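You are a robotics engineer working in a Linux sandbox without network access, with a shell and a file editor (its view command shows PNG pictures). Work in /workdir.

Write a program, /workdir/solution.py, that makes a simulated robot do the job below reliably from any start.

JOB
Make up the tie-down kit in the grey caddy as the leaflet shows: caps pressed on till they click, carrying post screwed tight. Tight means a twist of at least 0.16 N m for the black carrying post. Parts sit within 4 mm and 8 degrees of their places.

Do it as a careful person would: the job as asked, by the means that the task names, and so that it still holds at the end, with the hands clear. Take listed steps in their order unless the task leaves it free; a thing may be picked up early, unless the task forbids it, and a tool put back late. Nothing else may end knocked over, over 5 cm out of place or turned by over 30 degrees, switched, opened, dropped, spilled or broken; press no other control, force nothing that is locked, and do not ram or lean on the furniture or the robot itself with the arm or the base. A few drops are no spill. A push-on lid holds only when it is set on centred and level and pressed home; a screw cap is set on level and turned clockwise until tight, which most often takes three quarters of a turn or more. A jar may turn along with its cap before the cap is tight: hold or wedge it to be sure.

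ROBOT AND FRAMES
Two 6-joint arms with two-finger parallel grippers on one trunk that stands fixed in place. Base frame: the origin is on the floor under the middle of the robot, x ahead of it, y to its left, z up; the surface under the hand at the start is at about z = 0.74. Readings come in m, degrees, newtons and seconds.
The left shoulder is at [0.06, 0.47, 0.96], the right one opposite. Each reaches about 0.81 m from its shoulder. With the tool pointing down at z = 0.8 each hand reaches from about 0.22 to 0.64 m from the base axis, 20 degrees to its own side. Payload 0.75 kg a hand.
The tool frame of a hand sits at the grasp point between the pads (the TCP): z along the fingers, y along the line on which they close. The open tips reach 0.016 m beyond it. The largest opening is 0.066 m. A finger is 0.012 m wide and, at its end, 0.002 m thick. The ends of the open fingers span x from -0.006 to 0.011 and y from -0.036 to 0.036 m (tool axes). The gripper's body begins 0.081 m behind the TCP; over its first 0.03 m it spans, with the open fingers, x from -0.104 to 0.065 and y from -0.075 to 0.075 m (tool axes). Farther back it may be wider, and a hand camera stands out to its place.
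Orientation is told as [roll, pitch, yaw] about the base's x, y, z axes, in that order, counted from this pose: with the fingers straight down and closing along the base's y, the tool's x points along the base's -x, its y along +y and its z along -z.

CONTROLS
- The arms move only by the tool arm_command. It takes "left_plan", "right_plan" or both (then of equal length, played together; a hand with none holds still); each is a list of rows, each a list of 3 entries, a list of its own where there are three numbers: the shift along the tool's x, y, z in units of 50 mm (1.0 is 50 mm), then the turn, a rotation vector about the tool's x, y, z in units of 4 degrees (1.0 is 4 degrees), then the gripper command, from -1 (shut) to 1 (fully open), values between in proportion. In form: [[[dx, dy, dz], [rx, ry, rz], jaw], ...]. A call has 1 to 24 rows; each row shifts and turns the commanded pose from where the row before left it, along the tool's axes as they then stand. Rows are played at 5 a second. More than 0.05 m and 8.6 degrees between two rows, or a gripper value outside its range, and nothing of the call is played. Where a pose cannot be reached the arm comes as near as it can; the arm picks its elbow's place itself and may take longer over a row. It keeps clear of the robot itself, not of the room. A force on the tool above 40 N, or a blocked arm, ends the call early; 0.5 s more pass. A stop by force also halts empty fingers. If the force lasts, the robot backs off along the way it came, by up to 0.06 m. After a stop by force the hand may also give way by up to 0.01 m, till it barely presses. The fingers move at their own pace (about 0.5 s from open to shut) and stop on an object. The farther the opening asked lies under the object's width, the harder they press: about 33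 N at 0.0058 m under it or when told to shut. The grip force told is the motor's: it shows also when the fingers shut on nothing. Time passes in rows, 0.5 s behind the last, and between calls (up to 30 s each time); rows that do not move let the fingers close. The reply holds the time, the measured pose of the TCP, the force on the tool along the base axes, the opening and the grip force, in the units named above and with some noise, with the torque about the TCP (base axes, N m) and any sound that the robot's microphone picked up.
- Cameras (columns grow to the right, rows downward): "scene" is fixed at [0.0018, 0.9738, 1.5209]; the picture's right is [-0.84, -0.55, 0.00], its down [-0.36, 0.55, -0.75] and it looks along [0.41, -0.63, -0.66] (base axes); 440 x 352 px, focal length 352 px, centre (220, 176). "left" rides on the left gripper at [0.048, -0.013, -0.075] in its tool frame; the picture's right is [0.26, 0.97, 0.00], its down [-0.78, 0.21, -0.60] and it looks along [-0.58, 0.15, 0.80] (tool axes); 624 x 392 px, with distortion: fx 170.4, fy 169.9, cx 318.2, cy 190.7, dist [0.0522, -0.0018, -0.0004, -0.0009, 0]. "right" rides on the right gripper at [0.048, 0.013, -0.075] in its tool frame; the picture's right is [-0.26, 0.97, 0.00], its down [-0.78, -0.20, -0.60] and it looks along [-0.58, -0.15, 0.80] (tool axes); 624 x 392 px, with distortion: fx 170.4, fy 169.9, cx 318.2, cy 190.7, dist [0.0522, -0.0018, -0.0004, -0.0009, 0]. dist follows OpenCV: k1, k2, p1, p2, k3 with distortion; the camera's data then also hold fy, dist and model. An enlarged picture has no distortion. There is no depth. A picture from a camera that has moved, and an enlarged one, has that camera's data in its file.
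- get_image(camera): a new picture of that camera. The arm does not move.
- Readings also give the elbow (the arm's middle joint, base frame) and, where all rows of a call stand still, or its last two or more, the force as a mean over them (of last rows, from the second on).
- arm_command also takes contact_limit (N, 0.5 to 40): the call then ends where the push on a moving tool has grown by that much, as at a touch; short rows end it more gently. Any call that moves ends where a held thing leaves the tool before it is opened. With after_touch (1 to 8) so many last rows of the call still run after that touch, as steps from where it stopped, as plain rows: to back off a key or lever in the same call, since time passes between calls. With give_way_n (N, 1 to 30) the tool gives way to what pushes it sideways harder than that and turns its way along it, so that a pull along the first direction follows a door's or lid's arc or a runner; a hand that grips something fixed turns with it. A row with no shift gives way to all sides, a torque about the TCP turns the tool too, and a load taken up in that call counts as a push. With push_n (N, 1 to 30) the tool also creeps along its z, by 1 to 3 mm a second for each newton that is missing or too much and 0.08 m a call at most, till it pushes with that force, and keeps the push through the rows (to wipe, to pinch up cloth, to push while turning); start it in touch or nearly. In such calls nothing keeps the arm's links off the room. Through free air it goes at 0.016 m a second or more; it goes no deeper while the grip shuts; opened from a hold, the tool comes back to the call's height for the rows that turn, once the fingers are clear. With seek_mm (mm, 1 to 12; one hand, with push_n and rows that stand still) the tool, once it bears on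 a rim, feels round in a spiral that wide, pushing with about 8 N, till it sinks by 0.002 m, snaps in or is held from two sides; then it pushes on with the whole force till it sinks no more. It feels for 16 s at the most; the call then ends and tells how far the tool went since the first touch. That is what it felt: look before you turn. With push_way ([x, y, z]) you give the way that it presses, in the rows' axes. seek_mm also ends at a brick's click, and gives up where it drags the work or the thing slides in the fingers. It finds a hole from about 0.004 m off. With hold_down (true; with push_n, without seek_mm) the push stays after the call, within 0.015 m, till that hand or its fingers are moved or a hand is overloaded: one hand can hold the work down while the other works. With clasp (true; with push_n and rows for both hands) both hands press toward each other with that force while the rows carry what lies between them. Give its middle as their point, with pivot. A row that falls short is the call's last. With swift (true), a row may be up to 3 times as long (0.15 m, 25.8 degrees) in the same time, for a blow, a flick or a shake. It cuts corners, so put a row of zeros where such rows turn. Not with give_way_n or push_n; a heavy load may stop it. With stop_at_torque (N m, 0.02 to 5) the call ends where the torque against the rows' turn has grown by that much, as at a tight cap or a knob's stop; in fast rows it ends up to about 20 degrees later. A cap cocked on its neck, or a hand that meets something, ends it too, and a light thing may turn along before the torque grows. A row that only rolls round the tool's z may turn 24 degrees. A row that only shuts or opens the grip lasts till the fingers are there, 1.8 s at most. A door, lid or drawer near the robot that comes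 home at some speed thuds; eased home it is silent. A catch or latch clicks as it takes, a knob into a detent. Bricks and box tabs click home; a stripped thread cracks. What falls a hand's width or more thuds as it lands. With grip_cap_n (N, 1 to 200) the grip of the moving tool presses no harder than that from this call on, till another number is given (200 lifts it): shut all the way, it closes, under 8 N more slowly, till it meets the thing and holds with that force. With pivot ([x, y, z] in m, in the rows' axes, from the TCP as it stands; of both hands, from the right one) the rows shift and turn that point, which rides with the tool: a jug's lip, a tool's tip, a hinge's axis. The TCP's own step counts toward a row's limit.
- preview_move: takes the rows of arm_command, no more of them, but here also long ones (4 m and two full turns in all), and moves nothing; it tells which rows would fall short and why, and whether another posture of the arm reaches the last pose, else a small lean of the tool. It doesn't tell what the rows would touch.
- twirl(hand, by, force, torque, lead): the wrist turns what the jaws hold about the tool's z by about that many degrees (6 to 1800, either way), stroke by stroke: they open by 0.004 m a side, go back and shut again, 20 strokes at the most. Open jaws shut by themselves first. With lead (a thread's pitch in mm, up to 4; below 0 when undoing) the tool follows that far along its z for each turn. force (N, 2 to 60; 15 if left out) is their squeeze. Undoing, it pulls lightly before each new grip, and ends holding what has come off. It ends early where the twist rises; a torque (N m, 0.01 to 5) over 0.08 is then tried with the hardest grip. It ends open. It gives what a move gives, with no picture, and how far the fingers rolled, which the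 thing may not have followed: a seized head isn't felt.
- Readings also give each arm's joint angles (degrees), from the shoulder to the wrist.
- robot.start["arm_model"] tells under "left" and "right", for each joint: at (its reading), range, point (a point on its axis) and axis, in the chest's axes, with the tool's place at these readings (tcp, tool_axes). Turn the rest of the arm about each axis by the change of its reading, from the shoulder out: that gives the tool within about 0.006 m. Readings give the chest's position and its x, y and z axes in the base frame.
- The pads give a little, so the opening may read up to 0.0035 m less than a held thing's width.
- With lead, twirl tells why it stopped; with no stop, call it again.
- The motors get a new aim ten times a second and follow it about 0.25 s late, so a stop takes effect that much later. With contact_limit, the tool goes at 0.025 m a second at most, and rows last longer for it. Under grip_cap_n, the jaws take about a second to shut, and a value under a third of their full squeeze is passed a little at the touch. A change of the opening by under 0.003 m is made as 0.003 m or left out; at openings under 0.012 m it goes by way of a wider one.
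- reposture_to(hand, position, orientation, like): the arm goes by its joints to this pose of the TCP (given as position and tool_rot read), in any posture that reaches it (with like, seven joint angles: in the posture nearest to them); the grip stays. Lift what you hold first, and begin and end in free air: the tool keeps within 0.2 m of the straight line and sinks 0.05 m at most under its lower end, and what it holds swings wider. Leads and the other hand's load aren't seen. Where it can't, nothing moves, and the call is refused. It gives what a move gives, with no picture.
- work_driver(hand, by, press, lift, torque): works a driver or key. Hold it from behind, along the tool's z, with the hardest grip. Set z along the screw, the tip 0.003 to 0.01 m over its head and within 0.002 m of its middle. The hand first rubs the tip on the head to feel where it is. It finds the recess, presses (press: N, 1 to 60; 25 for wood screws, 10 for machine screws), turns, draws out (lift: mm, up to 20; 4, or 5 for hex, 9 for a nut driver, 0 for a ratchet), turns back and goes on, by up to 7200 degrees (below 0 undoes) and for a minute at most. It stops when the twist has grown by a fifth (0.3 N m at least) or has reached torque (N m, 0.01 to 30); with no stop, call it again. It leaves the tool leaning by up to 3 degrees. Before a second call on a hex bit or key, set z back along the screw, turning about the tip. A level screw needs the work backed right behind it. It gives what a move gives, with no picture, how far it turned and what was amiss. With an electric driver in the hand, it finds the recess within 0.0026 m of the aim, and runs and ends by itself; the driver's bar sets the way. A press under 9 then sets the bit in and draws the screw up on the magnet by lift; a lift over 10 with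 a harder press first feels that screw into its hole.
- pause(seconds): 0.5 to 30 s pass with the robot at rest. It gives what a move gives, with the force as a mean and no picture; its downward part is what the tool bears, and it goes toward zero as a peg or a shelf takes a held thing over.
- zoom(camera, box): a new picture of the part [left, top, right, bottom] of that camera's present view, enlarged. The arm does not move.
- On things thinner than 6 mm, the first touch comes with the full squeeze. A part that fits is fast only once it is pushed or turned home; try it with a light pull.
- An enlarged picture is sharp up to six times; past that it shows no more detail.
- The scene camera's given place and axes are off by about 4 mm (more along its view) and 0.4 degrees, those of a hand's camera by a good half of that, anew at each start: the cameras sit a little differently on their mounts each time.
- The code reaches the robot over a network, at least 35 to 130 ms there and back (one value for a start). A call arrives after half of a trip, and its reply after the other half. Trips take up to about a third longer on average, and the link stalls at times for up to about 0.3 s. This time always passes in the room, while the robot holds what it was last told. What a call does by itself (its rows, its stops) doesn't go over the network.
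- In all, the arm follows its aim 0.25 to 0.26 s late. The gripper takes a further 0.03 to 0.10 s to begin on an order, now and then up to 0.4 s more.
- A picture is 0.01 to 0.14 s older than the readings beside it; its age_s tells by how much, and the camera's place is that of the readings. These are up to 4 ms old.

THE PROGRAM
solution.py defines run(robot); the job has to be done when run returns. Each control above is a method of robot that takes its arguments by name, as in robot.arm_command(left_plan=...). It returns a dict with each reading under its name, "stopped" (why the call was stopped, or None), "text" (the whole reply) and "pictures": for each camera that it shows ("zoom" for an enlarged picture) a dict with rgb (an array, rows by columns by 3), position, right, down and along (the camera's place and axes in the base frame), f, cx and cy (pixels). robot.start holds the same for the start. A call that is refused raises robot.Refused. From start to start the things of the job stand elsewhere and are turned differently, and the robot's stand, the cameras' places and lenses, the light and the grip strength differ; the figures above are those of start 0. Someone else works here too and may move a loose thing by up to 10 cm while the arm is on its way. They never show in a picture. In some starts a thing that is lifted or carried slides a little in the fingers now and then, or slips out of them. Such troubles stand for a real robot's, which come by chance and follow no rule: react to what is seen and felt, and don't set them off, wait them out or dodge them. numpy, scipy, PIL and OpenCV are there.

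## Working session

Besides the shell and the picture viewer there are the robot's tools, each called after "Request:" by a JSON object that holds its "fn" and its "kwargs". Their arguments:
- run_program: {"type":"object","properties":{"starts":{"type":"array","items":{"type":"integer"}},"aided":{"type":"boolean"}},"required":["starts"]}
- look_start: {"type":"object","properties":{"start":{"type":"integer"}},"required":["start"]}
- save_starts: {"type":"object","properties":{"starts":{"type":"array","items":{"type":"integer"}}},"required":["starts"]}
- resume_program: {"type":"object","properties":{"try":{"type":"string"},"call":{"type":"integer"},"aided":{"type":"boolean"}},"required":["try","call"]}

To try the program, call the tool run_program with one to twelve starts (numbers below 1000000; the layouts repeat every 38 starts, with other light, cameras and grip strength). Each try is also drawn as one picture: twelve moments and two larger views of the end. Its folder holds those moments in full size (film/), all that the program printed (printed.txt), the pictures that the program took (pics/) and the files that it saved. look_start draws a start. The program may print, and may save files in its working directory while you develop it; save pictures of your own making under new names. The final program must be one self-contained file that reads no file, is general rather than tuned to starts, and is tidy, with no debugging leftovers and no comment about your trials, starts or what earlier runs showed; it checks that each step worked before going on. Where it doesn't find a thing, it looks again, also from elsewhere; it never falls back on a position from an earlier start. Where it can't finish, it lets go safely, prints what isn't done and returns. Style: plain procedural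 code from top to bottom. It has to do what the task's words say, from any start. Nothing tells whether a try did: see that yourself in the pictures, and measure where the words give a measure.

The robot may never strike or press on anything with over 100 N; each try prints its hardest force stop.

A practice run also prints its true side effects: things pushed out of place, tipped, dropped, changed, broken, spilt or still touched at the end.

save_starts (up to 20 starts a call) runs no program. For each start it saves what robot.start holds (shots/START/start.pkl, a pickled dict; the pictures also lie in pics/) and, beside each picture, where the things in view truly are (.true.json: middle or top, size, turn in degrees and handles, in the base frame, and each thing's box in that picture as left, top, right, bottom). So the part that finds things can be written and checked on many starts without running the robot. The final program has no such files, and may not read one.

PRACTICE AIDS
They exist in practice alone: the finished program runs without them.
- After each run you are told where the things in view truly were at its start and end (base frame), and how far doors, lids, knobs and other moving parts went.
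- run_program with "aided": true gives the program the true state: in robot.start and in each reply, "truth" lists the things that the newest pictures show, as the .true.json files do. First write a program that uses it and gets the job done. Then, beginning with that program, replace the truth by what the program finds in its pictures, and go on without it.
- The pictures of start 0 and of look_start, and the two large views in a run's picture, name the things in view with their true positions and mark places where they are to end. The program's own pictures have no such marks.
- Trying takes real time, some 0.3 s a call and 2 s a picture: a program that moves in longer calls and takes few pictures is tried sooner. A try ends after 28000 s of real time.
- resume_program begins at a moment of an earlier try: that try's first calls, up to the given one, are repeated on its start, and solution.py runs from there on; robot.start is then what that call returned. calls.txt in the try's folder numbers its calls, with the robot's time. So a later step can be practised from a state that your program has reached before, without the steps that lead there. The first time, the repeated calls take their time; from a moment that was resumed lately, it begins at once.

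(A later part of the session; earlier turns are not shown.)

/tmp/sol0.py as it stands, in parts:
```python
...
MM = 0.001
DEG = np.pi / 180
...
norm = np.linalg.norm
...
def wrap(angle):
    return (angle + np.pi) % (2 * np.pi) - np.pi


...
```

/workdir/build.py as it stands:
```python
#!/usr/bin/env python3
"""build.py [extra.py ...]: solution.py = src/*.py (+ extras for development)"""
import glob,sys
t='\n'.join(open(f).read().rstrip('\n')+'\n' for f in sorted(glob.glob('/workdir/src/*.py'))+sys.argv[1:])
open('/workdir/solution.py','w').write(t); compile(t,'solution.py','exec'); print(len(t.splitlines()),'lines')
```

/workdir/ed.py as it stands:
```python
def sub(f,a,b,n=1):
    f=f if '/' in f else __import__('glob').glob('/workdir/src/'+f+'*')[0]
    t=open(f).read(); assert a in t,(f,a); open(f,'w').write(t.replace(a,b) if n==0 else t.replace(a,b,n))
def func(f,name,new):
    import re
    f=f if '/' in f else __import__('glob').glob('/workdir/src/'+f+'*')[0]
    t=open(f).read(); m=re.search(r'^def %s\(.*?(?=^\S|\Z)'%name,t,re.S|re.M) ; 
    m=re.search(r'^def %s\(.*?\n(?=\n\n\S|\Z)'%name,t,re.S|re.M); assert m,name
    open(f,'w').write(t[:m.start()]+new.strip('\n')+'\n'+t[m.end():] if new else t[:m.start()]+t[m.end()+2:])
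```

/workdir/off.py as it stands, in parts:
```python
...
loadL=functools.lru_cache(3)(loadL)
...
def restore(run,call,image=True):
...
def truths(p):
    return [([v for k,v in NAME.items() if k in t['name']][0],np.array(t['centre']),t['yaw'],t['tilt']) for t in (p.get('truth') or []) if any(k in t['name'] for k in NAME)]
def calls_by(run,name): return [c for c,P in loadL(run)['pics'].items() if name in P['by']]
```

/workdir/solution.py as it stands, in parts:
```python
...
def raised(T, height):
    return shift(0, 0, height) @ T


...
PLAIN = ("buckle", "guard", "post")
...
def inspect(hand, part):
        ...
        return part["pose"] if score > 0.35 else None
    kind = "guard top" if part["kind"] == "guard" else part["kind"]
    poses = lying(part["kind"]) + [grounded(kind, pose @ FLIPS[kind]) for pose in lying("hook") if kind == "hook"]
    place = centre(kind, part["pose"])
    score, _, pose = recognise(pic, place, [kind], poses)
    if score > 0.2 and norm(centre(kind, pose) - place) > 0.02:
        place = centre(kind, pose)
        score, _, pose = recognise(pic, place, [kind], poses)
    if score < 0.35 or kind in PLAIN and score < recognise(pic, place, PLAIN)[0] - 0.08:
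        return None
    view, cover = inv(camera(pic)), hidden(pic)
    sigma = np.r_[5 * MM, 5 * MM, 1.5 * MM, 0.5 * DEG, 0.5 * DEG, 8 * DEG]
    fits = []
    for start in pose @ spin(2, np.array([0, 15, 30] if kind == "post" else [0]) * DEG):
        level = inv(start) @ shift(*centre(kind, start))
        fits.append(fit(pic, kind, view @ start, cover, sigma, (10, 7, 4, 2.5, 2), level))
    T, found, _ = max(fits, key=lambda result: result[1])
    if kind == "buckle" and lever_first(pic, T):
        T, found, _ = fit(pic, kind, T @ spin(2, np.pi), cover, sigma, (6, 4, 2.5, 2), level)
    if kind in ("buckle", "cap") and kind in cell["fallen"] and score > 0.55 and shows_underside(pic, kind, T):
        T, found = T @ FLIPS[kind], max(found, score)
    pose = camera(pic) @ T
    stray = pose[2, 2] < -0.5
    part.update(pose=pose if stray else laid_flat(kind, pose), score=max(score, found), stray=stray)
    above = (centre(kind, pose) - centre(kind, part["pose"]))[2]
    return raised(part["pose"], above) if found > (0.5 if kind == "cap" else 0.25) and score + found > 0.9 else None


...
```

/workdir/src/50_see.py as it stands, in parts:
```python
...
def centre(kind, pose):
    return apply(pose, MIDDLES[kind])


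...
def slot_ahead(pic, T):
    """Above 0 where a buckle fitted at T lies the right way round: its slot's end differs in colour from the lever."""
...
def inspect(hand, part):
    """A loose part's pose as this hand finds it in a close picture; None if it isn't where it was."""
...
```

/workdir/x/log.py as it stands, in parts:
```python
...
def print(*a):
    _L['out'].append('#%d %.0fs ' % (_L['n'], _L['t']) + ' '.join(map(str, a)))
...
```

```bash
cd /workdir; cat src/75_take.py src/80_put.py src/90_run.py
```

```text
# ---------------------------------------------------------------- taking and setting down

def grip(hand, kind, pose, grasp):
    """Shuts the fingers on a thing at a measured pose."""
    arm, goal = arms[hand], pose @ grasp["pose"]
    cell["handled"] = True
    top = TABLE + RIM * MM if kind == "caddy" else apply(pose, POINTS[kind])[:, 2].max()
    over = top - apply(goal, TIP)[:, 2].min()
    move(hand, raised(goal, over + 12 * MM), wide_gap(grasp["width"]))
    align(hand, raised(goal, over + 3 * MM), 1.5 * MM)
    lower(hand, goal)
    stay(hand, 3, 0.0)
    if abs(arm["gap"] + 1 * MM - grasp["width"]) > grasp["play"] or arm["gap"] < 1 * MM:
        stay(hand, 2, wide_gap(grasp["width"]))
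        raise Trouble(f"the grip missed the {kind}")
    held = inv(grasp["pose"] @ nudge(offset(goal, tool(hand)) * [1, 0, 1, 0, 1, 0]))
    arm["load"] = {"kind": kind, "held": held, "taken": held, "width": arm["gap"] + 1 * MM, "gap": arm["gap"],
                   "pinch": shift(*PINCH) @ spin(1, np.arctan2(-goal[2, 0], -goal[2, 2]))}


def take(part, seat):
    """Picks a part up for the next leg of its way. Returns the hand and where the leg ends, as plan does."""
    kind, looker = part["kind"], None
    for looks in range(6):
        cell["last seen"] = part["pose"]
        cost, hand, grasp, stop = plan(part, seat, 0.25 * looks ** 2)
        if cost >= BLOCKED:
            break
        if looker == hand and poised(hand, part["pose"] @ grasp["pose"]):
            forget(part)
            cell["misses"] += [part] * bool(part["stray"])
            grip(hand, kind, pose, grasp)
            move(hand, raised(pose @ grasp["pose"], 0.016), step=0.01)
            return hand, stop
        clear_way_for(hand)
        draw_heights()
        travel(hand, lookout(part["pose"] @ grasp["pose"]), OPEN)
        stay(hand)
        looker, pose = hand, inspect(hand, part)
        if pose is None:
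            break
    forget(part)
    cell["misses"].append(part)
    raise Trouble(f"no way to take the {kind} to its place" if cost >= BLOCKED else f"the {kind} isn't where it was")


def holding(hand):
    load = arms[hand]["load"]
    return bool(load) and arms[hand]["gap"] > max(load["gap"] - 4 * MM, load["gap"] / 2)


def load_pose(hand):
    return tool(hand) @ arms[hand]["load"]["held"]


def refit_load(pic):
    """Refits the held part's pose in the fingers; where it doesn't show as it was taken, it has slid or swung there."""
    arm, load = arms[pic["hand"]], pic["load"]
    kind = "lever" if load["kind"] == "buckle" else load["kind"]
    pinch, usual = inv(arm["mount"]) @ load["pinch"], inv(arm["mount"]) @ load["taken"]
    cover = hidden(pic, with_load=False)

    def refit(start, mm, degrees):
        sigma = np.r_[1.8 * MM, 0.7 * MM, mm * MM, 0.8 * DEG, degrees * DEG, 0.8 * DEG]
        T, found, _ = fit(pic, kind, start, screened(pic, kind, start), sigma, (8, 5, 3.5, 2.5, 2), inv(start) @ pinch)
        shown, due = (len(edges(pic, PATTERNS[kind], pose, cover)[0]) + 1 for pose in (T, usual))
        slid = offset(pinch, T @ inv(usual) @ pinch) * [1, 0, 1, 0, 1, 0]
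        return found * min(1, 1.2 * shown / due) - norm(slid / spread(100, 200)), T, slid

    found, T, _ = refit(usual, 0.5, 0.5)
    if found < 0.75:
        poses = pinch @ spin(1, np.arange(-36, 37, 4) * DEG) @ inv(pinch) @ usual
        shifts = grid(1 * MM, (pinch[:3, 0], -10 * MM, 10 * MM), (pinch[:3, 2], -8 * MM, 14 * MM))
        starts = scan(pic, kind, poses, shifts, cover, 2.5)[:4] + [T]
        better, moved, slid = max((refit(start, 1.8, 2.5) for start in starts), key=lambda result: result[0])
        if better > max(found + 0.15, 0.45):
            T, load["taken"] = moved, load["pinch"] @ nudge(slid) @ inv(load["pinch"]) @ load["taken"]
    load["held"] = arm["mount"] @ T
    return found


def look_at_load(hand):
    """A picture of the held part, by which its pose in the fingers is renewed."""
    load = arms[hand]["load"]
    stay(hand)
    if not holding(hand):
        raise Trouble(f"the {load['kind']} has left the fingers")
    pic = look(hand, centre(load["kind"], load_pose(hand)), 1.7)
    refit_load(pic)
    return pic


def aim_for(hand, pose):
    """The pose for the held part, turned as suits the arm if it is round, and the cost of holding it there."""
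    load = arms[hand]["load"]
    poses = pose @ TURNS[load["kind"]]
    tools = poses @ inv(load["held"])
    cost = costs(hand, raised(tools, 3 * MM), easy_gap(load["width"]))
    best = (cost + 0.15 * np.abs(joints_for(hand, tools)[:, 5] - arms[hand]["q"][5])).argmin()
    return poses[best], cost[best]


def let_go(hand, rise):
    load = arms[hand]["load"]
    arms[hand]["load"] = None
    stay(hand, 3, easy_gap(load["width"]))
    move(hand, raised(tool(hand), rise), step=0.01)


def set_down(hand, stop):
    """Puts the held part on the table; returns it as a loose part."""
    load = arms[hand]["load"]
    kind = load["kind"]
    draw_heights()
    pose = aim_for(hand, stop)[0]
    travel(hand, raised(pose, 0.016) @ inv(load["held"]))
    look_at_load(hand)
    if leeway(joints_for(hand, pose @ inv(load["held"]))) < -2 * DEG:
        raise Trouble(f"the {kind} has swung in the fingers")
    move(hand, raised(pose, 0.012) @ inv(load["held"]))
    lower(hand, raised(pose, -1.5 * MM) @ inv(load["held"]))
    if load_pose(hand)[2, 3] > pose[2, 3] + 9 * MM and not load.get("blocked"):
        load["blocked"] = True
        raise Trouble(f"something is in the {kind}'s way")
    cell.update({"last seen": pose, "at seat": False})
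    let_go(hand, 0.04)
    if lean_of(kind, pose) > TIPPING[kind] * DEG:
        raise Trouble(f"the {kind} isn't upright yet")
    loose.append({"kind": kind, "pose": laid_flat(kind, pose), "score": 1.0, "stray": False})
    return loose[-1]


def put_aside(hand):
    """Sets the held part down on the bare table, where that is easiest."""
    load = arms[hand]["load"]
    draw_heights()
    stop = best_stop(load["kind"], [(0.0, hand, {"pose": inv(load["held"]), "width": load["width"]})], tool(hand)[:3, 3])[3]
    if stop is None:
        raise Trouble(f"there is no room to set the {load['kind']} down")
    set_down(hand, stop)

# ---------------------------------------------------------------- putting parts in

ENTRY = {"buckle": 22, "hook": 28, "blue": 69.5, "yellow": 69.5, "cap": 69.5, "guard": 25.5, "post": 24.5}
FASTENED = ("cap", "post")
PROUD = {"cap": 5 * MM, "post": 7 * MM}
PROBES = ((0, 0), (-2.2, 0), (2.2, 0), (0, -1.8), (0, 1.8), (0, 0))
REACH = {"post": 0.575, "cap": 0.615}


def caddy_in(pic, things=()):
    """The caddy's pose as this hand finds it from here; None if it isn't about where it was."""
    for rough, enough, mm, degrees in ((False, 0.55, 1.5, 0.5), (True, 0.65, 15, 4), (False, 0.42, 0, 0)):
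        T, found, info = sight_caddy(pic, caddy_pose(), rough, things)
        if found > enough:
            doubt_caddy(mm, degrees)
            if learn(pic, T, info):
                T = sight_caddy(pic, caddy_pose(), False, things)[0] if rough else T
                draw_heights()
                return camera(pic) @ T
    return None


def caddy_below(hand):
    """Measures both the held part and the caddy under it."""
    caddy = caddy_in(look_at_load(hand))
    if caddy is None:
        raise Trouble("the caddy isn't where it was")
    return caddy


def beyond_reach(caddy):
    """By how much a seat lies too far from the shoulders; caps and post need a hand that is about upright."""
    return max(min(norm((caddy @ seat)[:2, 3] - shoulder(hand)[:2]) for hand in HANDS) - REACH.get(kind, 0.7)
               for kind, seat in SEATS[len(seated):])


def in_the_way(caddy):
    """How many loose parts the caddy would touch at this pose."""
    return sum((np.abs(apply(inv(caddy) @ part["pose"], POINTS[part["kind"]])[:, :2]) < [0.175, 0.115]).all(1).any()
               for part in loose)


def draw_caddy_near(urgent):
    """Slides a caddy that stands too far off nearer by its wall; unless that is urgent, only where the way is free."""
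    caddy = caddy_pose()
    if beyond_reach(caddy) <= 0:
        return
    slides = [shift(*r * spin(2, a)[:3, 0]) for r in np.arange(0.015, 0.2, 0.01) for a in np.arange(90, 271, 10) * DEG]
    slides = [slide for slide in slides if beyond_reach(slide @ caddy) < -0.005]
    slide = min(slides, key=lambda slide: norm(slide[:2, 3]) + 0.03 * in_the_way(slide @ caddy))
    if in_the_way(slide @ caddy) and not urgent:
        return
    draw_heights()
    way = slide[:2, 3] / norm(slide[:2, 3])
    levers = np.array([(caddy @ grasp["pose"])[:2, 3] - caddy[:2, 3] for grasp in GRASPS["caddy"]])
    skew = 40 * np.abs(levers @ [-way[1], way[0]]) - 10 * levers @ way
    hand, grasp = chosen("caddy", grasp_costs("caddy", [caddy], wide_gap)[0] + skew[:, None])
    clear_way_for(hand)
    travel(hand, raised(caddy @ grasp["pose"], 0.08), OPEN)
    stay(hand)
    seen = caddy_in(look(hand, caddy[:3, 3], 1.2))
    if seen is None or apart(seen, caddy) > 0.02:
        raise Trouble("the caddy isn't where it was")
    grip(hand, "caddy", seen, grasp)
    try:
        move(hand, slide @ tool(hand), step=0.006)
    finally:
        let_go(hand, 0.04)
    find_caddy(hand)


def misfit(kind, pose, seat):
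    """How far a part is from its seat: sideways, upward, and by what angle."""
    d = offset(seat, pose)
    lean = np.arccos(min(1, seat[:3, 2] @ pose[:3, 2]))
    return norm(d[:2]), d[2], lean if kind in ROUND + ("post",) else norm(d[3:])


def insert(hand, seat):
    """Lowers the held part onto its seat, by what the hand's camera shows. Returns with the part still held.

    Where it is blocked though the hand was on the spot, the next try is made a little to one side.
    """
    load = arms[hand]["load"]
    kind, caddy = load["kind"], caddy_pose()
    entry, foot = ENTRY[kind] * MM - seat[2, 3], POINTS[kind][POINTS[kind][:, 2] < 0.6 * MM]
    draw_heights()
    pose, cost = aim_for(hand, caddy @ seat)
    seat = inv(caddy) @ pose

    def over(height):
        across = tool(hand)[:3, 1]
        x, y, _ = np.array(probes[0]) * MM @ [np.cross(across, [0, 0, 1]), across]
        goal = shift(x, y, height) @ caddy @ seat @ inv(load["held"])
        if cost >= BLOCKED or leeway(joints_for(hand, goal)) < -3 * DEG:
            raise Trouble(f"the {kind} can't be brought to its seat as it is held")
        return goal

    cell.update({"heard": "", "at seat": True})
    probes = list(PROBES)
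    travel(hand, over(entry + 0.014))
    for _ in PROBES:
        for _ in range(4):
            caddy = caddy_below(hand)
            if apart(tool(hand), over(0)) < 4 * MM:
                break
            move(hand, over(entry + 0.012))
        align(hand, over(entry + 0.003), 0.9 * MM)
        lower(hand, over(1 * MM))
        if "snap" in cell["heard"]:
            return
        on_the_spot = apart(tool(hand), over(0)) < 1.5 * MM
        caddy = caddy_below(hand)
        aside, above, angle = misfit(kind, load_pose(hand), caddy @ seat)
        heights = apply(inv(caddy @ seat) @ load_pose(hand), foot)[:, 2]
        print(f"{kind}: {aside / MM:.1f} mm aside, {above / MM:.1f} mm above, {angle / DEG:.1f} degrees off its seat")
        guided = above < entry - 3 * MM if kind in FASTENED else above < 5 * MM or heights.max() < min(entry - 7 * MM, 12 * MM)
        if guided and aside < 4.5 * MM and angle < 12 * DEG:
            return
        probes = probes[int(on_the_spot):]
        move(hand, raised(tool(hand), entry + 0.012 - heights.min()), step=0.01)
    raise Trouble(f"the {kind} didn't go onto its seat")


def on_seat(hand, kind, seat, proud=0.0):
    """The pose of a part that has been let go, if it is on its seat or stands no more than proud above; else None."""
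    stay(hand, 2, max(arms[hand]["asked"], 0.05))
    place = centre(kind, caddy_pose() @ seat)
    pic = look(hand, place, np.clip(norm(place - (tool(hand) @ arms[hand]["mount"])[:3, 3]) / 0.085, 1.7, 3))
    caddy = caddy_in(pic, [(kind, caddy_pose() @ seat)])
    if caddy is None:
        raise Trouble("the caddy isn't where it was")
    T = inv(camera(pic)) @ raised(caddy @ seat, proud / 2)
    sigma = np.r_[2 * MM, 2 * MM, 2 * MM + proud / 3, 2 * DEG, 2 * DEG, 4 * DEG]
    T, found, _ = max((fit(pic, kind, start, screened(pic, kind, start), sigma, (10, 6, 4, 2.5, 2))
                       for start in T @ spin(2, np.array([0, 15, 30] if kind == "post" else [0]) * DEG)), key=lambda result: result[1])
    aside, above, angle = misfit(kind, camera(pic) @ T, caddy @ seat)
    print(f"   let go: found {found:.2f} {aside / MM:.1f} mm aside, {above / MM:.1f} mm above, {angle / DEG:.1f} degrees")
    enough, slack = {"guard": (0.4, 2.5 * MM), "hook": (0.7, 0)}.get(kind, (0.58, 0))
    if found < enough or kind == "buckle" and slot_ahead(pic, T) < -0.1:
        return None
    sits = aside < 3.6 * MM and -3.3 * MM - slack < above < 3.4 * MM + slack + proud and angle < 7 * DEG + 10 * (slack + proud)
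    return camera(pic) @ T if sits else None


def click_on(hand, seat):
    """Presses a cap that sits loose on its spindle home, with the shut fingertips and the hand as upright as can be."""
    for _ in range(3):
        if "snap" in cell["heard"]:
            return
        cap = on_seat(hand, "cap", seat, PROUD["cap"])
        if cap is None:
            raise Trouble("the cap doesn't sit on its spindle")
        poses = cap @ TURNS["cap"][:, None] @ [grasp["pose"] for grasp in grasps(0, 0, 20, 16, (0,), 0, 0.0, range(0, 30, 4))]
        cost = costs(hand, raised(poses, 0.004), 0.0) + 30 * (1 + poses[..., 2, 2])
        touch = poses.reshape(-1, 4, 4)[cost.argmin()]
        tips = apply(touch, TIP)
        touch = shift(*apply(cap, np.array([0, 0, 0.016])) - tips[tips[:, 2] < tips[:, 2].min() + 1.5 * MM].mean(0)) @ touch
        travel(hand, raised(touch, 0.02), 0.0)
        align(hand, raised(touch, 0.007), 1.5 * MM)
        lower(hand, touch)
        bear_down(hand, touch)
        move(hand, raised(touch, 0.03), step=0.012)
    if "snap" not in cell["heard"]:
        raise Trouble("the cap didn't click")


def tighten(hand):
    """Turns on in small steps; returns whether the twist has come to about twice the 0.16 N m that count as tight."""
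    twists = []
    while len(twists) < 20 and max(twists, default=0) < 0.42:
        wind(hand, 1, 1.5 * DEG)
        twists.append(arms[hand]["twist"])
    return twists[-1] >= 0.42 or np.mean(twists[-3:]) > 0.28


def screw_on(hand):
    """Turns the post that stands on its stud clockwise till it is tight, pressing down so that the caddy stays."""
    arm, place, tight = arms[hand], tool(hand)[:3, 3], False
    for stroke in range(1, 12):
        while arm["q"][5] < 130 * DEG and not tight:
            free = wind(hand, min(24, int((140 - arm["q"][5] / DEG) / 3.5)), 3.5 * DEG, stop_at_torque=0.15)
            tight = (not free or arm["twist"] > 0.2) and tighten(hand)
        resync(hand)
        if tight:
            return
        stay(hand, 2, wide_gap(arm["load"]["width"]))
        roll(hand, -165 * DEG, 8 * DEG)
        move(hand, raised(shift(*place - tool(hand)[:3, 3]), -min(stroke * 1.1, 6) * MM) @ tool(hand))
        stay(hand, 3, 0.0)
        if not holding(hand):
            break
    raise Trouble("the post didn't get tight")


def grip_on_seat(kind, seat):
    """Takes hold again of a part that was left at its seat, by touch if it doesn't show well; returns the hand."""
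    draw_heights()
    cost = grasp_costs(kind, [caddy_pose() @ seat], wide_gap)[0]
    cost[:, [not grasp["final"] for grasp in GRASPS[kind]]] = BLOCKED
    hand, grasp = chosen(kind, cost)
    if cost.min() >= BLOCKED:
        raise Trouble(f"the {kind}'s seat is out of reach")
    clear_way_for(hand)
    travel(hand, raised(caddy_pose() @ seat @ grasp["pose"], 0.05), OPEN)
    seen = on_seat(hand, kind, seat, PROUD.get(kind, 0.0))
    if seen is None and kind == "post":
        raise Trouble("the post doesn't stand on its stud")
    pose = raised(caddy_pose() @ seat, 2.5 * MM)
    grip(hand, kind, pose if seen is None else shift(*(seen - pose)[:3, 3]) @ pose, grasp)
    return hand

# ---------------------------------------------------------------- the job

def begin(robot):
    cell.clear()
    cell.update(robot=robot, heard="", misses=[], fallen=set(), state=np.zeros(33),
                covariance=np.diag(np.r_[ERROR_SPREAD, ERROR_SPREAD, 0, 0, 0] ** 2))
    loose.clear()
    seated.clear()
    take_readings(robot.start)
    for n, hand in enumerate(HANDS):
        arm, lens = arms[hand], robot.start["pictures"][hand]
        mount = inv(forward(hand, arm["q"])) @ given_pose(lens)
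        arm.update({"errors": cell["state"][15 * n:15 * n + 15], "lens": lens, "given mount": mount, "mount": mount.copy(),
                    "lag": np.zeros((2, 6)), "asked": OPEN, "load": None, "parked": False, "tips": []})
        resync(hand)
        move(hand, raised(tool(hand), max(0, 1.0 - tool(hand)[2, 3])))


def fetch(kind, seat):
    """Gets a part of this kind into a hand that can put it on the seat, a fallen one first; returns that hand."""
    if cell["at seat"] and kind not in FASTENED and not any(part["kind"] == kind and part["stray"] for part in loose):
        cell["at seat"] = False
        hand = grip_on_seat(kind, seat)
        move(hand, raised(tool(hand), ENTRY[kind] * MM - seat[2, 3] + 0.012), step=0.01)
        put_aside(hand)
    if not any(part["kind"] == kind for part in loose):
        find_stray(survey(), kind, cell["last seen"])
    parts = [part for part in loose if part["kind"] == kind]
    if not parts:
        raise Trouble(f"no {kind} is in sight")
    part = min(parts, key=lambda part: min(plan(part, seat)[0], BLOCKED) - 5 * part["score"] - 50 * part["stray"])
    for _ in range(7):
        hand, stop = take(part, seat)
        if stop is None:
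            return hand
        part = set_down(hand, stop)
    raise Trouble(f"the {kind} didn't get near enough to its seat")


def bring(kind, seat, urgent):
    """Brings a part of this kind onto its seat; returns the hand, which still holds it."""
    hand = next((hand for hand in HANDS if holding(hand)), None)
    if not hand:
        draw_caddy_near(urgent or kind in FASTENED)
        hand = fetch(kind, seat)
    insert(hand, seat)
    return hand


def finish(hand, kind, seat):
    """Fastens a part that is on its seat where the leaflet asks for it, lets it go and checks that it sits well."""
    cell["last seen"] = caddy_pose() @ seat
    if kind == "post" and not holding(hand):
        hand = grip_on_seat(kind, seat)
    try:
        if kind == "post":
            screw_on(hand)
    finally:
        if arms[hand]["load"]:
            let_go(hand, 0.04)
    if kind == "cap":
        click_on(hand, seat)
    if on_seat(hand, kind, seat) is None:
        raise Trouble(f"the {kind} doesn't sit on its seat")


def recover(kind, seat):
    """After a failed step, draws the hand up and looks what has changed. Returns the hand if the part is on its seat."""
    hand = min(HANDS, key=lambda hand: arms[hand]["parked"])
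    arm, caddy = arms[hand], caddy_pose()
    resync(hand)
    if arm["load"]:
        cell["last seen"] = load_pose(hand)
    if not holding(hand):
        arm["load"] = None
        stay(hand, 2, min(OPEN, max(arm["asked"], arm["gap"] + 0.008)))
    move(hand, raised(tool(hand), np.clip(TABLE + 0.13 - tool(hand)[2, 3], 0.02, 0.08)), step=0.015)
    place = centre(kind, cell["last seen"])
    pics = look_near(hand, place)
    if sum(map(learn_from, pics)) > 1:
        find_caddy(hand)
    if arm["load"]:
        note_parts(pics)
        if norm(offset(caddy, caddy_pose()) / spread(10, 3)) < 1:
            put_aside(hand)
        return None
    if norm((place - centre(kind, caddy @ seat))[:2]) < 0.06:
        look_near(hand, centre(kind, caddy_pose() @ seat), 1)
        if on_seat(hand, kind, seat, PROUD.get(kind, 0.0)) is not None:
            return hand
    if cell["handled"]:
        cell["fallen"].add(kind)
        find_stray(pics, kind, cell["last seen"])
    note_parts(pics)
    return None


def fit_in(kind, seat):
    """Does one step of the leaflet, trying again where it fails; returns whether it is done."""
    cell.update({"handled": False, "at seat": False})
    for attempt in range(12):
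        try:
            hand = recover(kind, seat) if attempt else None
            finish(hand or bring(kind, seat, attempt > 1), kind, seat)
            seated.append((kind, seat))
            return True
        except (Trouble, cell["robot"].Refused) as trouble:
            print(trouble)
    return False


def withdraw():
    """Sets down what is still held and takes both hands clear."""
    for hand in HANDS:
        with suppress(Trouble, cell["robot"].Refused):
            if holding(hand):
                put_aside(hand)
        with suppress(Trouble, cell["robot"].Refused):
            park(hand)


def run(robot):
    begin(robot)
    for _ in range(3):
        with suppress(Trouble, robot.Refused):
            survey()
            cell["last seen"] = caddy_pose()
            break
    for kind, seat in SEATS:
        if "last seen" not in cell or not fit_in(kind, seat):
            break
    withdraw()
    left = [kind for kind, _ in SEATS[len(seated):]]
    print("Not done: " + ", ".join(left) if left else "The kit is made up.")
```

```bash
cd /workdir; cat t45.py; cat off.py; ls runs | tail -15; cat x/log.py
```

```text
# re-run inspect offline: t45.py run:call ...
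exec(open('off.py').read())
np.set_printoptions(precision=0,suppress=True,linewidth=200)
_r=recognise; _f=fit; ims=[]
for a in sys.argv[1:]:
    run,c=a.split(':'); p=restore(run,int(c)); part=p['P']['part']; log=[]
    look=lambda *a:p
    def recognise(*a,**k): r=_r(*a,**k); log.append('%s %.2f'%(r[1],r[0])); return r
    def fit(pic,kind,*a,**k):
        r=_f(pic,kind,*a,**k)
        if not kind.startswith(('buckle','lever')): log.append('f%.2f'%r[1])
        return r
    X=centre(part['kind'],part['pose']); r=inspect(p['hand'],part)
    tr=[(t[1]/MM,t[2]) for t in truths(p) if t[0]==part['kind'] and norm(t[1]-X)<.12]
    print(a[2:],part['kind'],X/MM,log,None if r is None else (centre(part['kind'],r)/MM,round(np.arctan2(r[1,0],r[0,0])/DEG),'%.2f'%part['score']),tr)
    im=cv2.resize(p['rgb'][...,::-1],None,fx=.6,fy=.6); u=pixels(p,apply(inv(camera(p)),X))*.6; cv2.circle(im,tuple(u.astype(int)),3,(0,255,255),-1); cv2.putText(im,a[9:],(3,14),0,.5,(0,255,255),1); ims.append(im)
tile(ims,4)
exec(open('/workdir/vl.py').read().split("if __name__")[0])
import copy,functools,time
loadL=functools.lru_cache(3)(loadL)
NAME={'hook':'hook','blue strap':'blue','yellow':'yellow','cap':'cap','guard':'guard','buckle':'buckle','post':'post','caddy':'caddy'}
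def restore(run,call,image=True):
    L=loadL(run); call=min(L['pics'],key=lambda c:abs(c-call)); P=copy.deepcopy(L['pics'][call]); h=P['hand']
    if 'given mount' not in arms['left']: setup(0)
    cell.update(state=P['state'],covariance=P['cov'].astype(float),bare=L['bare'].copy(),table=L['table'],heard='',misses=[],fallen=set()); cell['was bare']=L['bare'].copy()
    for k,hh in enumerate(HANDS):
        last=[p for p in L['pics'].values() if p['hand']==hh][-1]
        arms[hh].update(errors=cell['state'][15*k:15*k+15],mat=last['mat'],mount=last['mount'],load=None,q=last['q'])
    arms[h].update(q=P['q'],gap=P['gap'],load=P['load']); loose[:]=P['loose']; seated[:]=P['seated']
    if not image: return P
    p=picof(run,L,call); p.update(hand=h,q=P['q'],gap=P['gap'],load=P['load'],P=P,call=call)
    return p
def truths(p):
    return [([v for k,v in NAME.items() if k in t['name']][0],np.array(t['centre']),t['yaw'],t['tilt']) for t in (p.get('truth') or []) if any(k in t['name'] for k in NAME)]
def calls_by(run,name): return [c for c,P in loadL(run)['pics'].items() if name in P['by']]
023_start6
023_start75
023_start8
023_start9
024_start4
025_start45
025_start52
025_start53
025_start56
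025_start57
025_start58
025_start60
025_start61
025_start62
025_start64

# ======================== development harness
import pickle, traceback, builtins, time as _time
np.set_printoptions(precision=1, suppress=True, linewidth=200)
_L = dict(calls=[], fits=[], lag=[], n=0, npic=0, t=0, truth=[], out=[])
def print(*a):
    _L['out'].append('#%d %.0fs ' % (_L['n'], _L['t']) + ' '.join(map(str, a)))
class _Rec:
    def __init__(s, r): s.r = r; s.start = r.start; s.Refused = r.Refused
    def __getattr__(s, name):
        def f(**k):
            r = getattr(s.r, name)(**k); _L['n'] += 1; _L['t'] = r.get('t', _L['t'])
            if name != 'zoom': _L['last'] = r
            if 'truth' in r: _L['truth'] = r['truth']
            for p in r['pictures'].values(): p['call'] = _L['n']; p['truth'] = r.get('truth')
            _L['calls'].append((name, k, dict(r, pictures={c: {a: b for a, b in p.items() if a != 'rgb'} for c, p in r['pictures'].items()})))
            extra = [x for x in r if not x.startswith(('left', 'right', 'chest')) and x not in ('t', 'text', 'stopped', 'pictures', 'truth')]
            extra = [x for x in extra if x != 'stops so far']
            if name not in ('zoom', 'preview_move') and (extra or r['stopped']): 'force on the tool changed' in str(r['stopped']) and not r.get('heard') or print('   !', name, {x[:60]: str(r[x])[:150] for x in extra if x != 'stops so far'} or '', r['stopped'] if not extra else '')
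            return r
        return f
_fit = fit
def fit(pic, kind, T, cover, sigma, *a, **k):
    res = _fit(pic, kind, T, cover, sigma, *a, **k)
    shape = k.get('pattern') or PATTERNS[kind]
    _L['fits'].append(dict(call=pic.get('call'), kind=kind, T0=T, T=res[0], found=float(res[1]), info=res[2], hand=pic['hand'], q=pic['q'], gap=pic['gap'], C=camera(pic),
                           mount=arms[pic['hand']]['mount'], u=edges(pic, shape, res[0], cover)[1].astype(np.float32), truth=pic.get('truth'), by=traceback.extract_stack(limit=2)[0].name, sigma=sigma, args=a, cover=cv2.imencode('.png', cover)[1]))
    return res
_follow = follow
def follow(hand, path, *a, **k):
    q0 = arms[hand]['q']; r = _follow(hand, path, *a, **k)
    _L['lag'].append(dict(h=hand, call=_L['n'], q0=q0, before=path[-2] if len(path) > 1 else q0, goal=path[-1], q=arms[hand]['q'], aim=arms[hand]['aim'], F=_L['last'][hand + '_force'], opt=k, load=bool(arms[hand]['load']), by=traceback.extract_stack(limit=3)[0].name))
    return r
_plan = plan
def plan(part, seat, *a):
    r = _plan(part, seat, *a)
    if traceback.extract_stack(limit=2)[0].name == 'take' and r[2]:
        G = part['pose'] @ r[2]['pose']
        print('  plan', part['kind'], centre(part['kind'], part['pose']) / MM, 'STRAY' * bool(part['stray']), 'cost %.1f' % r[0], r[1], 'w%d' % round(r[2]['width'] / MM), 'tilt %.0f' % (np.arccos(-G[2, 2] * .9999) / DEG), 'stop', None if r[3] is None else r[3][:2, 3] / MM)
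    return r
_survey = survey
def survey():
    r = _survey()
    print('survey', cell['state'][30:] / [MM, MM, DEG], ' '.join('%s(%.0f,%.0f|%.2f)' % (p['kind'], *centre(p['kind'], p['pose'])[:2] / MM, p['score']) for p in sorted(loose, key=lambda p: p['kind'])))
    cv2.imwrite('map%d.png' % _L['n'], (cell['bare'] * 120 + cell['table'] * 100).astype(np.uint8))
    for h in HANDS: print('  ', h, arms[h]['errors'] / np.r_[MM, MM, MM, [DEG] * 6, spread(1, 1)], (arms[h]['mount'] - arms[h]['given mount'])[:3, 3] / MM)
    return r
_ta = tumbled_at
def tumbled_at(pics, place, kind, before):
    s, P = _ta(pics, place, kind, before); c = centre(kind, P)
    tr = [(t['centre'], t['yaw'], t['tilt']) for p in pics[:1] for t in p.get('truth') or [] if kind in t['name'] and norm(np.array(t['centre']) - c) < .04]
    print('  stray?', kind, '%.2f' % s, c / MM, 'lean %.0f' % (np.arccos(P[2, 2] * .9999) / DEG), 'in' if over_caddy(c) else 'out', tr[:1])
    return s, P
_lal = look_at_load
def look_at_load(hand, *a):
    h0 = arms[hand]['load']['held']; n = len(_L['fits']); pic = _lal(hand, *a); P = shift(*PINCH)
    d = offset(P, arms[hand]['load']['held'] @ inv(h0) @ P) / spread(1, 1); f = [round(x['found'], 2) for x in _L['fits'][n:]]
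    _L.setdefault('held', []).append((_L['n'], arms[hand]['load']['kind'], d, f))
    if norm(d[:3]) > 2.5 or norm(d[3:]) > 4 or max(f) < .5: print('   held moved', d, f)
    return pic
import copy
_look = look
def look(hand, point=None, zoom=1.0):
    pic = _look(hand, point, zoom); a = arms[hand]
    _L.setdefault('pics', {})[_L['n']] = copy.deepcopy(dict(hand=hand, q=pic['q'], gap=pic['gap'], load=pic['load'], mount=a['mount'], mat=a.get('mat'), state=cell['state'], cov=cell['covariance'].astype(np.float32), point=point, zoom=zoom,
        seated=seated, loose=loose, last=cell.get('last seen'), by=[f.name for f in traceback.extract_stack(limit=4)[:3]], part=_L.get('part')))
    return pic
_inspect = inspect
def inspect(hand, part):
    _L['part'] = copy.deepcopy(part); r = _inspect(hand, part); _L['part'] = None; return r
_run = run
def run(robot):
    t0 = _time.time(); robot = _Rec(robot)
    try: globals().get('trial', _run)(robot)
    except Exception: print(traceback.format_exc())
    _L.update(final=_L['truth'], nseated=len(seated), caddy=caddy_pose(), bare=cell.get('bare'), table=cell.get('table'))
    open('out.txt', 'w').write('\n'.join(_L['out']))
    pickle.dump(_L, open('L.pkl', 'wb'))
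    builtins.print('seated', len(seated), 'real s', round(_time.time() - t0), _L['out'][-1][-60:].replace('\n', ' '))
```

```bash
cd /workdir; (ulimit -v 3000000; timeout 400 python3 t45.py 025_start58:835 025_start61:793 025_start62:727 025_start60:638 025_start61:728 025_start56:103 025_start56:691 025_start58:289 025_start62:152); python3 lg.py 025_start58 700 740 | cut -c1-220
```

```text
5_start58:835 post [280. -64. 758.] ['post 0.58', 'guard 0.71'] None []
5_start61:793 post [289.  93. 758.] ['post 0.56', 'buckle 0.70'] None []
5_start62:727 post [ 291. -240.  758.] ['post 0.55', 'buckle 0.75'] None []
5_start60:638 guard [298. 809. 762.] ['guard top 0.39', 'f0.20'] None [(array([305., 845., 762.]), 93.0)]
5_start61:728 guard [265. 490. 762.] ['guard top 0.81', 'f0.23'] None [(array([254., 491., 762.]), 22.0)]
5_start56:103 buckle [310. 219. 747.] ['buckle 0.10'] None [(array([351., 151., 747.]), 2.0)]
5_start56:691 guard [248. 437. 762.] ['guard top 0.00'] None []
5_start58:289 hook [478.  56. 744.] ['hook 0.12'] None [(array([390.,  22., 744.]), -160.0)]
5_start62:152 buckle [300. -48. 747.] ['buckle 0.13'] None [(array([294.,   1., 747.]), 56.0)]
700 ok? 0.93 1.4a -2.0z 2.0d | 721 guard: 1.1a 1.7z 1.2d | 725 ok? 0.93 0.6a -2.1z 1.0d | 725 no way to take the guard to its place
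```

View /workdir/v/a.png

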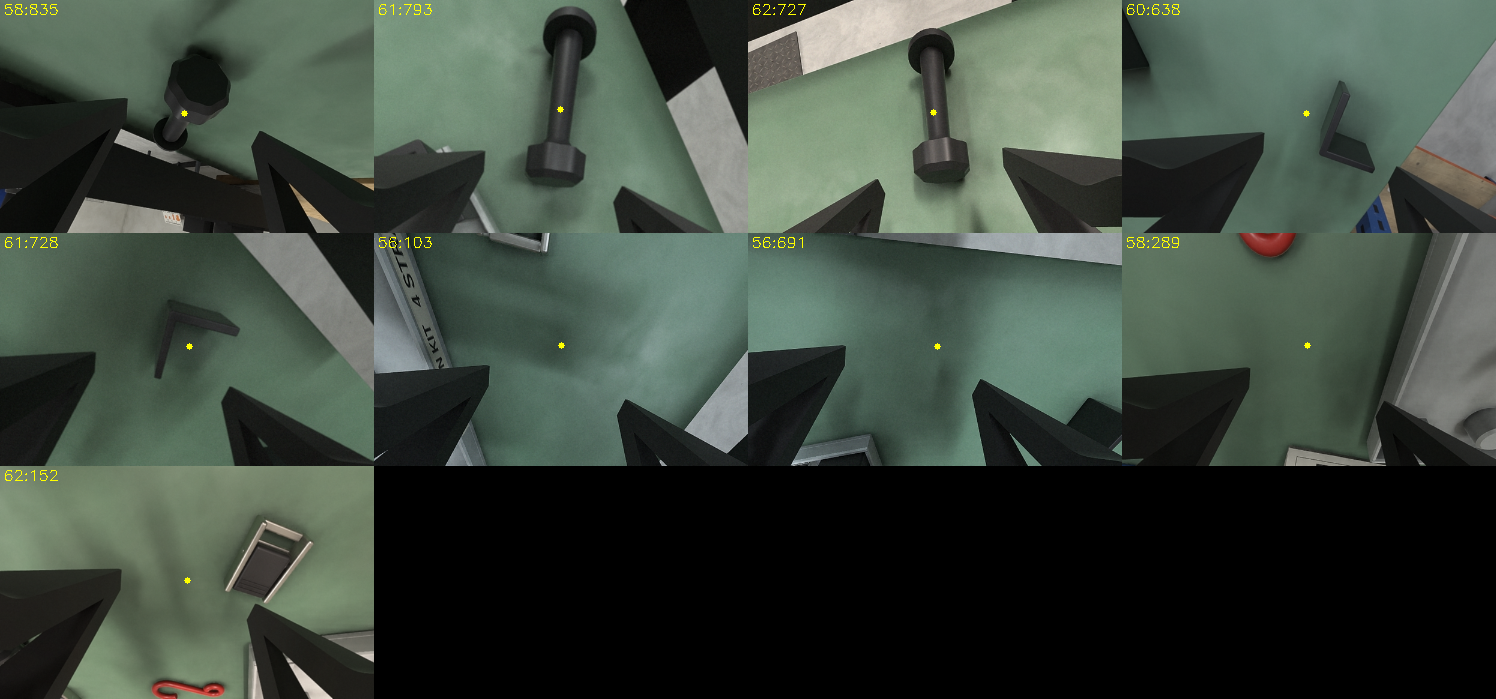

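```bash
cd /workdir; python3 lg.py 025_start58 725 830 -p | cut -c1-1500; grep survey runs/025_start58/out.txt | cut -c1-700
```

```text
725 ok? 0.93 0.6a -2.1z 1.0d | 725 no way to take the guard to its place | 808 survey [443 267 -83] gua | 808 plan guard [285 587 762] cost 0.3 left w4 tilt 10 | 812 plan guard [283 584 762] cost 0.3 left w4 tilt 10 | 826 guard: 1.7a 2.6z 1.5d | 830 ok? 0.64 1.5a 1.7z 1.2d | 830 plan post [279 -64 758] cost 7.1 left w40 tilt 38 stop [268 108]
#96 97s survey [444.  266.9 -83.5] blue(451,529|0.76) blue(589,512|0.74) buckle(282,60|0.83) buckle(455,-53|0.79) buckle(275,233|0.75) buckle(553,-78|0.71) cap(440,636|0.83) cap(262,813|0.80) guard(487,752|0.81) guard(533,618|0.79) guard(293,682|0.71) guard(288,584|0.58) hook(535,-176|0.88) hook(410,-161|0.87) hook(437,27|0.86) hook(253,-249|0.84) post(280,-65|0.68) yellow(253,408|0.79) yellow(368,630|0.76)
#808 1192s survey [443.3 267.2 -83.5] guard(286,587|0.58) post(280,-64|0.67)
```

```bash
cd /workdir; cat > t46.py <<'E'
# inspect statistics for a kind: t46.py kind PREFIX..
exec(open('off.py').read())
import glob,os
np.set_printoptions(precision=0,suppress=True,linewidth=200)
_r=recognise; _f=fit; kind_=sys.argv[1]; out=[]
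for pre in sys.argv[2:]:
  for d in sorted(glob.glob('runs/'+pre+'*')):
    run=os.path.basename(d)
    if not os.path.exists(d+'/L.pkl'): continue
    for c in calls_by(run,'inspect'):
        P=loadL(run)['pics'][c]
        if not P['part'] or P['part']['kind']!=kind_ or P['part']['stray']: continue
        p=restore(run,c); part=p['P']['part']; log=[]
        look=lambda *a:p
        def recognise(*a,**k): r=_r(*a,**k); log.append('%s%.2f'%(r[1][0],r[0])); return r
        def fit(pic,kind,*a,**k):
            r=_f(pic,kind,*a,**k); log.append('f%.2f'%r[1]); return r
        r=inspect(p['hand'],part)
        e=''
        if kind_=='guard' and r is not None:
            tr=[t for t in truths(p) if t[0]=='guard' and norm(t[1]-centre('guard',r))<.03]
            if tr: e=' e%.0f/%.0f'%(norm((tr[0][1]-centre('guard',r))[:2])/MM, wrap(np.arctan2(r[1,0],r[0,0])-(tr[0][2]+180)*DEG)/DEG)
        out.append('%s:%d %s%s%s'%(run[9:],c,' '.join(log),' NONE' if r is None else '',e))
print(' | '.join(out))
E
(ulimit -v 3000000; timeout 550 python3 t46.py post 025); (ulimit -v 3000000; timeout 400 python3 t46.py guard 025)
```

```text
45:788 p0.56 p0.56 f0.78 f0.60 f0.68 | 45:810 p0.65 p0.65 f0.62 f0.62 f0.75 | 45:832 p0.91 p0.91 f0.79 f1.00 f0.98 | 53:697 p0.54 p0.65 p0.65 f0.77 f0.66 f0.63 | 53:701 p0.79 p0.79 f0.78 f0.74 f0.68 | 53:725 p0.30 p0.45 b0.52 f0.99 f0.99 f1.00 | 56:735 p0.62 p0.62 f0.78 f0.74 f0.68 | 56:756 p0.93 p0.93 f0.98 f0.96 f0.99 | 57:690 p0.60 b0.62 f0.69 f0.61 f0.59 | 57:712 p0.93 p0.93 f1.00 f0.95 f0.98 | 58:835 p0.58 g0.71 NONE | 58:857 p0.62 g0.66 f0.70 f0.56 f0.60 | 58:880 p0.90 p0.90 f0.99 f0.99 f0.98 | 60:900 p0.71 g0.71 f0.77 f0.50 f0.46 | 60:924 p0.75 p0.75 f0.99 f0.99 f0.98 | 61:793 p0.56 b0.70 NONE | 61:824 p0.64 b0.65 f0.86 f0.71 f0.75 | 61:846 p0.91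 p0.91 f0.99 f0.99 f0.96 | 62:727 p0.55 b0.75 NONE | 62:746 p0.66 p0.66 f0.86 f0.72 f0.66 | 62:768 p0.86 p0.86 f0.98 f0.99 f0.99 | 64:706 p0.81 p0.81 f0.82 f0.78 f0.86 | 64:726 p0.65 b0.66 f0.67 f0.72 f0.81 | 64:745 p0.82 p0.82 f0.75 f0.65 f0.75 | 64:765 p0.83 p0.83 f0.81 f0.59 f0.66 | 64:785 p0.85 p0.85 f0.72 f0.64 f0.75 | 64:805 p0.85 p0.85 f0.74 f0.66 f0.76 | 64:825 p0.76 b0.77 f0.74 f0.64 f0.76 | 64:860 p0.82 p0.82 f0.74 f0.65 f0.77 | 64:880 p0.82 p0.82 f0.73 f0.63 f0.76 | 64:901 p0.84 p0.84 f0.82 f0.57 f0.69 | 64:921 p0.81 p0.81 f0.72 f0.64 f0.76 | 64:941 p0.80 p0.80 f0.74 f0.65 f0.78 | 64:961 p0.86 p0.86 f0.79 f0.58 f0.71 | 64:981 p0.84 p0.84 f0.74 f0.66 f0.76 | 64:1016 p0.86 p0.86 f0.73 f0.63 f0.74 | 64:1035 p0.76 b0.77 f0.73 f0.69 f0.78 | 64:1055 p0.75 b0.77 f0.74 f0.67 f0.78 | 64:1075 p0.80 p0.80 f0.75 f0.67 f0.77 | 64:1095 p0.84 p0.84 f0.74 f0.63 f0.75 | 64:1115 p0.84 p0.84 f0.72 f0.63 f0.75 | 64:1134 p0.85 p0.85 f0.74 f0.65 f0.76 | 64:1168 p0.80 p0.80 f0.73 f0.65 f0.76 | 64:1188 p0.81 p0.81 f0.74 f0.66 f0.75 | 64:1208 p0.87 p0.87 f0.73 f0.65 f0.77 | 64:1228 p0.85 p0.85 f0.72 f0.65 f0.75 | 64:1248 p0.76 b0.77 f0.76 f0.66 f0.78 | 64:1268 p0.87 p0.87 f0.73 f0.62 f0.77 | 64:1288 p0.74 b0.77 f0.73 f0.64 f0.78 | 64:1323 p0.87 p0.87 f0.74 f0.63 f0.75 | 64:1343 p0.80 p0.80 f0.74 f0.67 f0.75 | 64:1363 p0.82 p0.82 f0.71 f0.65 f0.74 | 64:1383 p0.88 p0.88 f0.71 f0.63 f0.73 | 64:1403 p0.86 p0.86 f0.74 f0.65 f0.76 | 64:1423 p0.84 p0.84 f0.71 f0.64 f0.75 | 64:1443 p0.85 p0.85 f0.79 f0.58 f0.70 | 64:1478 p0.77 b0.78 f0.71 f0.72 f0.80 | 64:1498 p0.81 p0.81 f0.70 f0.67 f0.78 | 64:1517 p0.84 p0.84 f0.74 f0.65 f0.74 | 64:1538 p0.85 p0.85 f0.74 f0.67 f0.76 | 64:1558 p0.80 p0.80 f0.74 f0.64 f0.78 | 64:1578 p0.75 b0.77 f0.75 f0.67 f0.77 | 64:1598 p0.85 p0.85 f0.71 f0.64 f0.75 | 64:1633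 p0.80 p0.80 f0.79 f0.59 f0.70 | 64:1653 p0.85 p0.85 f0.74 f0.66 f0.76 | 64:1673 p0.78 p0.78 f0.71 f0.67 f0.76 | 64:1693 p0.78 b0.78 f0.69 f0.71 f0.81 | 64:1713 p0.76 b0.77 f0.69 f0.71 f0.77 | 64:1733 p0.83 p0.83 f0.75 f0.63 f0.76 | 64:1753 p0.82 p0.82 f0.72 f0.64 f0.77 | 64:1788 p0.86 p0.86 f0.74 f0.68 f0.78 | 64:1807 p0.84 p0.84 f0.72 f0.62 f0.77 | 64:1827 p0.82 p0.82 f0.71 f0.62 f0.75 | 64:1847 p0.81 p0.81 f0.75 f0.66 f0.75 | 64:1867 p0.84 p0.84 f0.82 f0.56 f0.66 | 64:1887 p0.81 p0.81 f0.70 f0.68 f0.75 | 64:1907 p0.84 p0.84 f0.73 f0.66 f0.72 | 64:1941 p0.82 p0.82 f0.73 f0.66 f0.76 | 64:1961 p0.84 p0.84 f0.75 f0.68 f0.76 | 64:1981 p0.85 p0.85 f0.82 f0.60 f0.71 | 64:2001 p0.84 p0.84 f0.82 f0.59 f0.67 | 64:2021 p0.85 p0.85 f0.80 f0.60 f0.70 | 64:2041 p0.83 p0.83 f0.74 f0.65 f0.75 | 64:2060 p0.79 p0.79 f0.78 f0.59 f0.71 | 64:2095 p0.78 p0.78 f0.80 f0.59 f0.71 | 64:2115 p0.77 p0.77 f0.72 f0.72 f0.71 | 64:2135 p0.81 p0.81 f0.75 f0.63 f0.74 | 64:2155 p0.82 p0.82 f0.71 f0.66 f0.75 | 64:2175 p0.80 p0.80 f0.75 f0.66 f0.75 | 64:2195 p0.86 p0.86 f0.80 f0.57 f0.69 | 64:2215 p0.81 p0.81 f0.80 f0.57 f0.69 | 64:2250 p0.82 p0.82 f0.79 f0.59 f0.67 | 64:2270 p0.83 p0.83 f0.71 f0.67 f0.75 | 64:2289 p0.82 p0.82 f0.71 f0.65 f0.74 | 64:2309 p0.82 p0.82 f0.72 f0.64 f0.74 | 64:2329 p0.83 p0.83 f0.70 f0.67 f0.76 | 64:2349 p0.87 p0.87 f0.81 f0.56 f0.69 | 64:2369 p0.85 p0.85 f0.82 f0.63 f0.72 | 64:2404 p0.81 p0.81 f0.73 f0.67 f0.77 | 64:2424 p0.84 p0.84 f0.73 f0.66 f0.76 | 64:2444 p0.81 p0.81 f0.74 f0.65 f0.78 | 64:2464 p0.84 p0.84 f0.70 f0.65 f0.78 | 64:2483 p0.79 p0.79 f0.74 f0.65 f0.76 | 64:2503 p0.77 p0.77 f0.73 f0.67 f0.77 | 64:2523 p0.87 p0.87 f0.72 f0.65 f0.76
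45:664 g0.79 f0.47 e3/0 | 45:690 g0.83 f0.31 e5/-0 | 45:741 g0.83 f0.59 e6/0 | 45:766 g0.79 f0.47 e8/1 | 53:592 g0.71 f0.54 e7/-1 | 53:617 g0.84 g0.74 f0.51 e6/-0 | 53:642 g0.82 f0.34 e5/-1 | 53:667 g0.74 f0.38 e6/-0 | 56:622 g0.80 f0.72 e11/0 | 56:645 g0.79 f0.32 e13/1 | 56:669 g0.76 f0.70 e7/0 | 56:691 g0.00 NONE | 56:710 g0.76 f0.74 e10/-0 | 57:593 g0.88 f0.68 e0/-0 | 57:620 g0.86 f0.44 e0/-0 | 57:642 g0.77 f0.49 e2/-0 | 57:665 g0.84 f0.50 e1/0 | 58:642 g0.79 f0.50 e7/-1 | 58:682 g0.77 f0.60 e6/-1 | 58:705 g0.81 f0.53 e5/-0 | 58:812 g0.80 f0.66 e6/-0 | 60:638 g0.39 f0.20 NONE | 60:657 g0.76 f0.47 e12/1 | 60:685 g0.74 f0.36 e12/2 | 60:708 g0.77 f0.40 e13/1 | 60:805 g0.82 f0.48 e7/-0 | 60:848 g0.80 f0.56 e8/0 | 60:874 g0.74 f0.55 e12/-0 | 61:683 g0.80 f0.30 e8/0 | 61:707 g0.82 f0.33 e10/-0 | 61:728 g0.81 f0.23 NONE | 61:747 g0.82 f0.36 e12/-1 | 61:771 g0.80 f0.27 e9/-1 | 62:609 g0.80 f0.59 e6/1 | 62:630 g0.84 f0.53 e5/-0 | 62:653 g0.79 f0.45 e7/-0 | 62:675 g0.82 f0.58 e6/0 | 62:703 g0.79 f0.57 e5/0 | 64:600 g0.76 f0.47 e3/1 | 64:623 g0.84 f0.46 e3/0 | 64:646 g0.76 f0.60 e4/1 | 64:682 g0.83 f0.46 e2/0
```

```bash
cd /workdir; cat > /tmp/e.py <<'E'
from ed import *
sub('50','''    if score < 0.35 or kind in PLAIN and score < recognise(pic, place, PLAIN)[0] - 0.08:''','''    if score < 0.35 or kind == "buckle" and score < recognise(pic, place, PLAIN)[0] - 0.08:''')
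sub('50','''    return raised(part["pose"], above) if found > (0.5 if kind == "cap" else 0.25) and score + found > 0.9 else None''','''    enough = {"cap": 0.5, "post": 0.55, "guard top": 0.15}.get(kind, 0.25)
    return raised(part["pose"], above) if found > enough and score + found > 0.9 else None''')
sub('80','''    if found < enough or kind == "buckle" and slot_ahead(pic, T) < -0.1:
        return None
''','''    if found < enough:
        return None
''')
E
PYTHONPATH=. python3 /tmp/e.py; (ulimit -v 3000000; timeout 400 python3 t45.py 025_start58:835 025_start61:793 025_start62:727 025_start61:728); python3 build.py x/log.py; python3 -c "import ast;ast.parse(open('solution.py').read())"; free -m | head -2; df -h /workdir | tail -1
```

```text
5_start58:835 post [280. -64. 758.] ['post 0.58', 'f0.77', 'f0.44', 'f0.52'] (array([279., -62., 761.]), 26, '0.77') []
5_start61:793 post [289.  93. 758.] ['post 0.56', 'f0.86', 'f0.69', 'f0.76'] (array([289.,  92., 760.]), 55, '0.86') []
5_start62:727 post [ 291. -240.  758.] ['post 0.55', 'f0.90', 'f0.72', 'f0.66'] (array([ 291., -238.,  760.]), -5, '0.90') []
5_start61:728 guard [265. 490. 762.] ['guard top 0.81', 'f0.23'] (array([264., 489., 762.]), -159, '0.81') [(array([254., 491., 762.]), 22.0)]
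2093 lines
               total        used        free      shared  buff/cache   available
Mem:            3984         414        3355          13         455        3570
/dev/vda        252G  4.7G   77G   6% /
```

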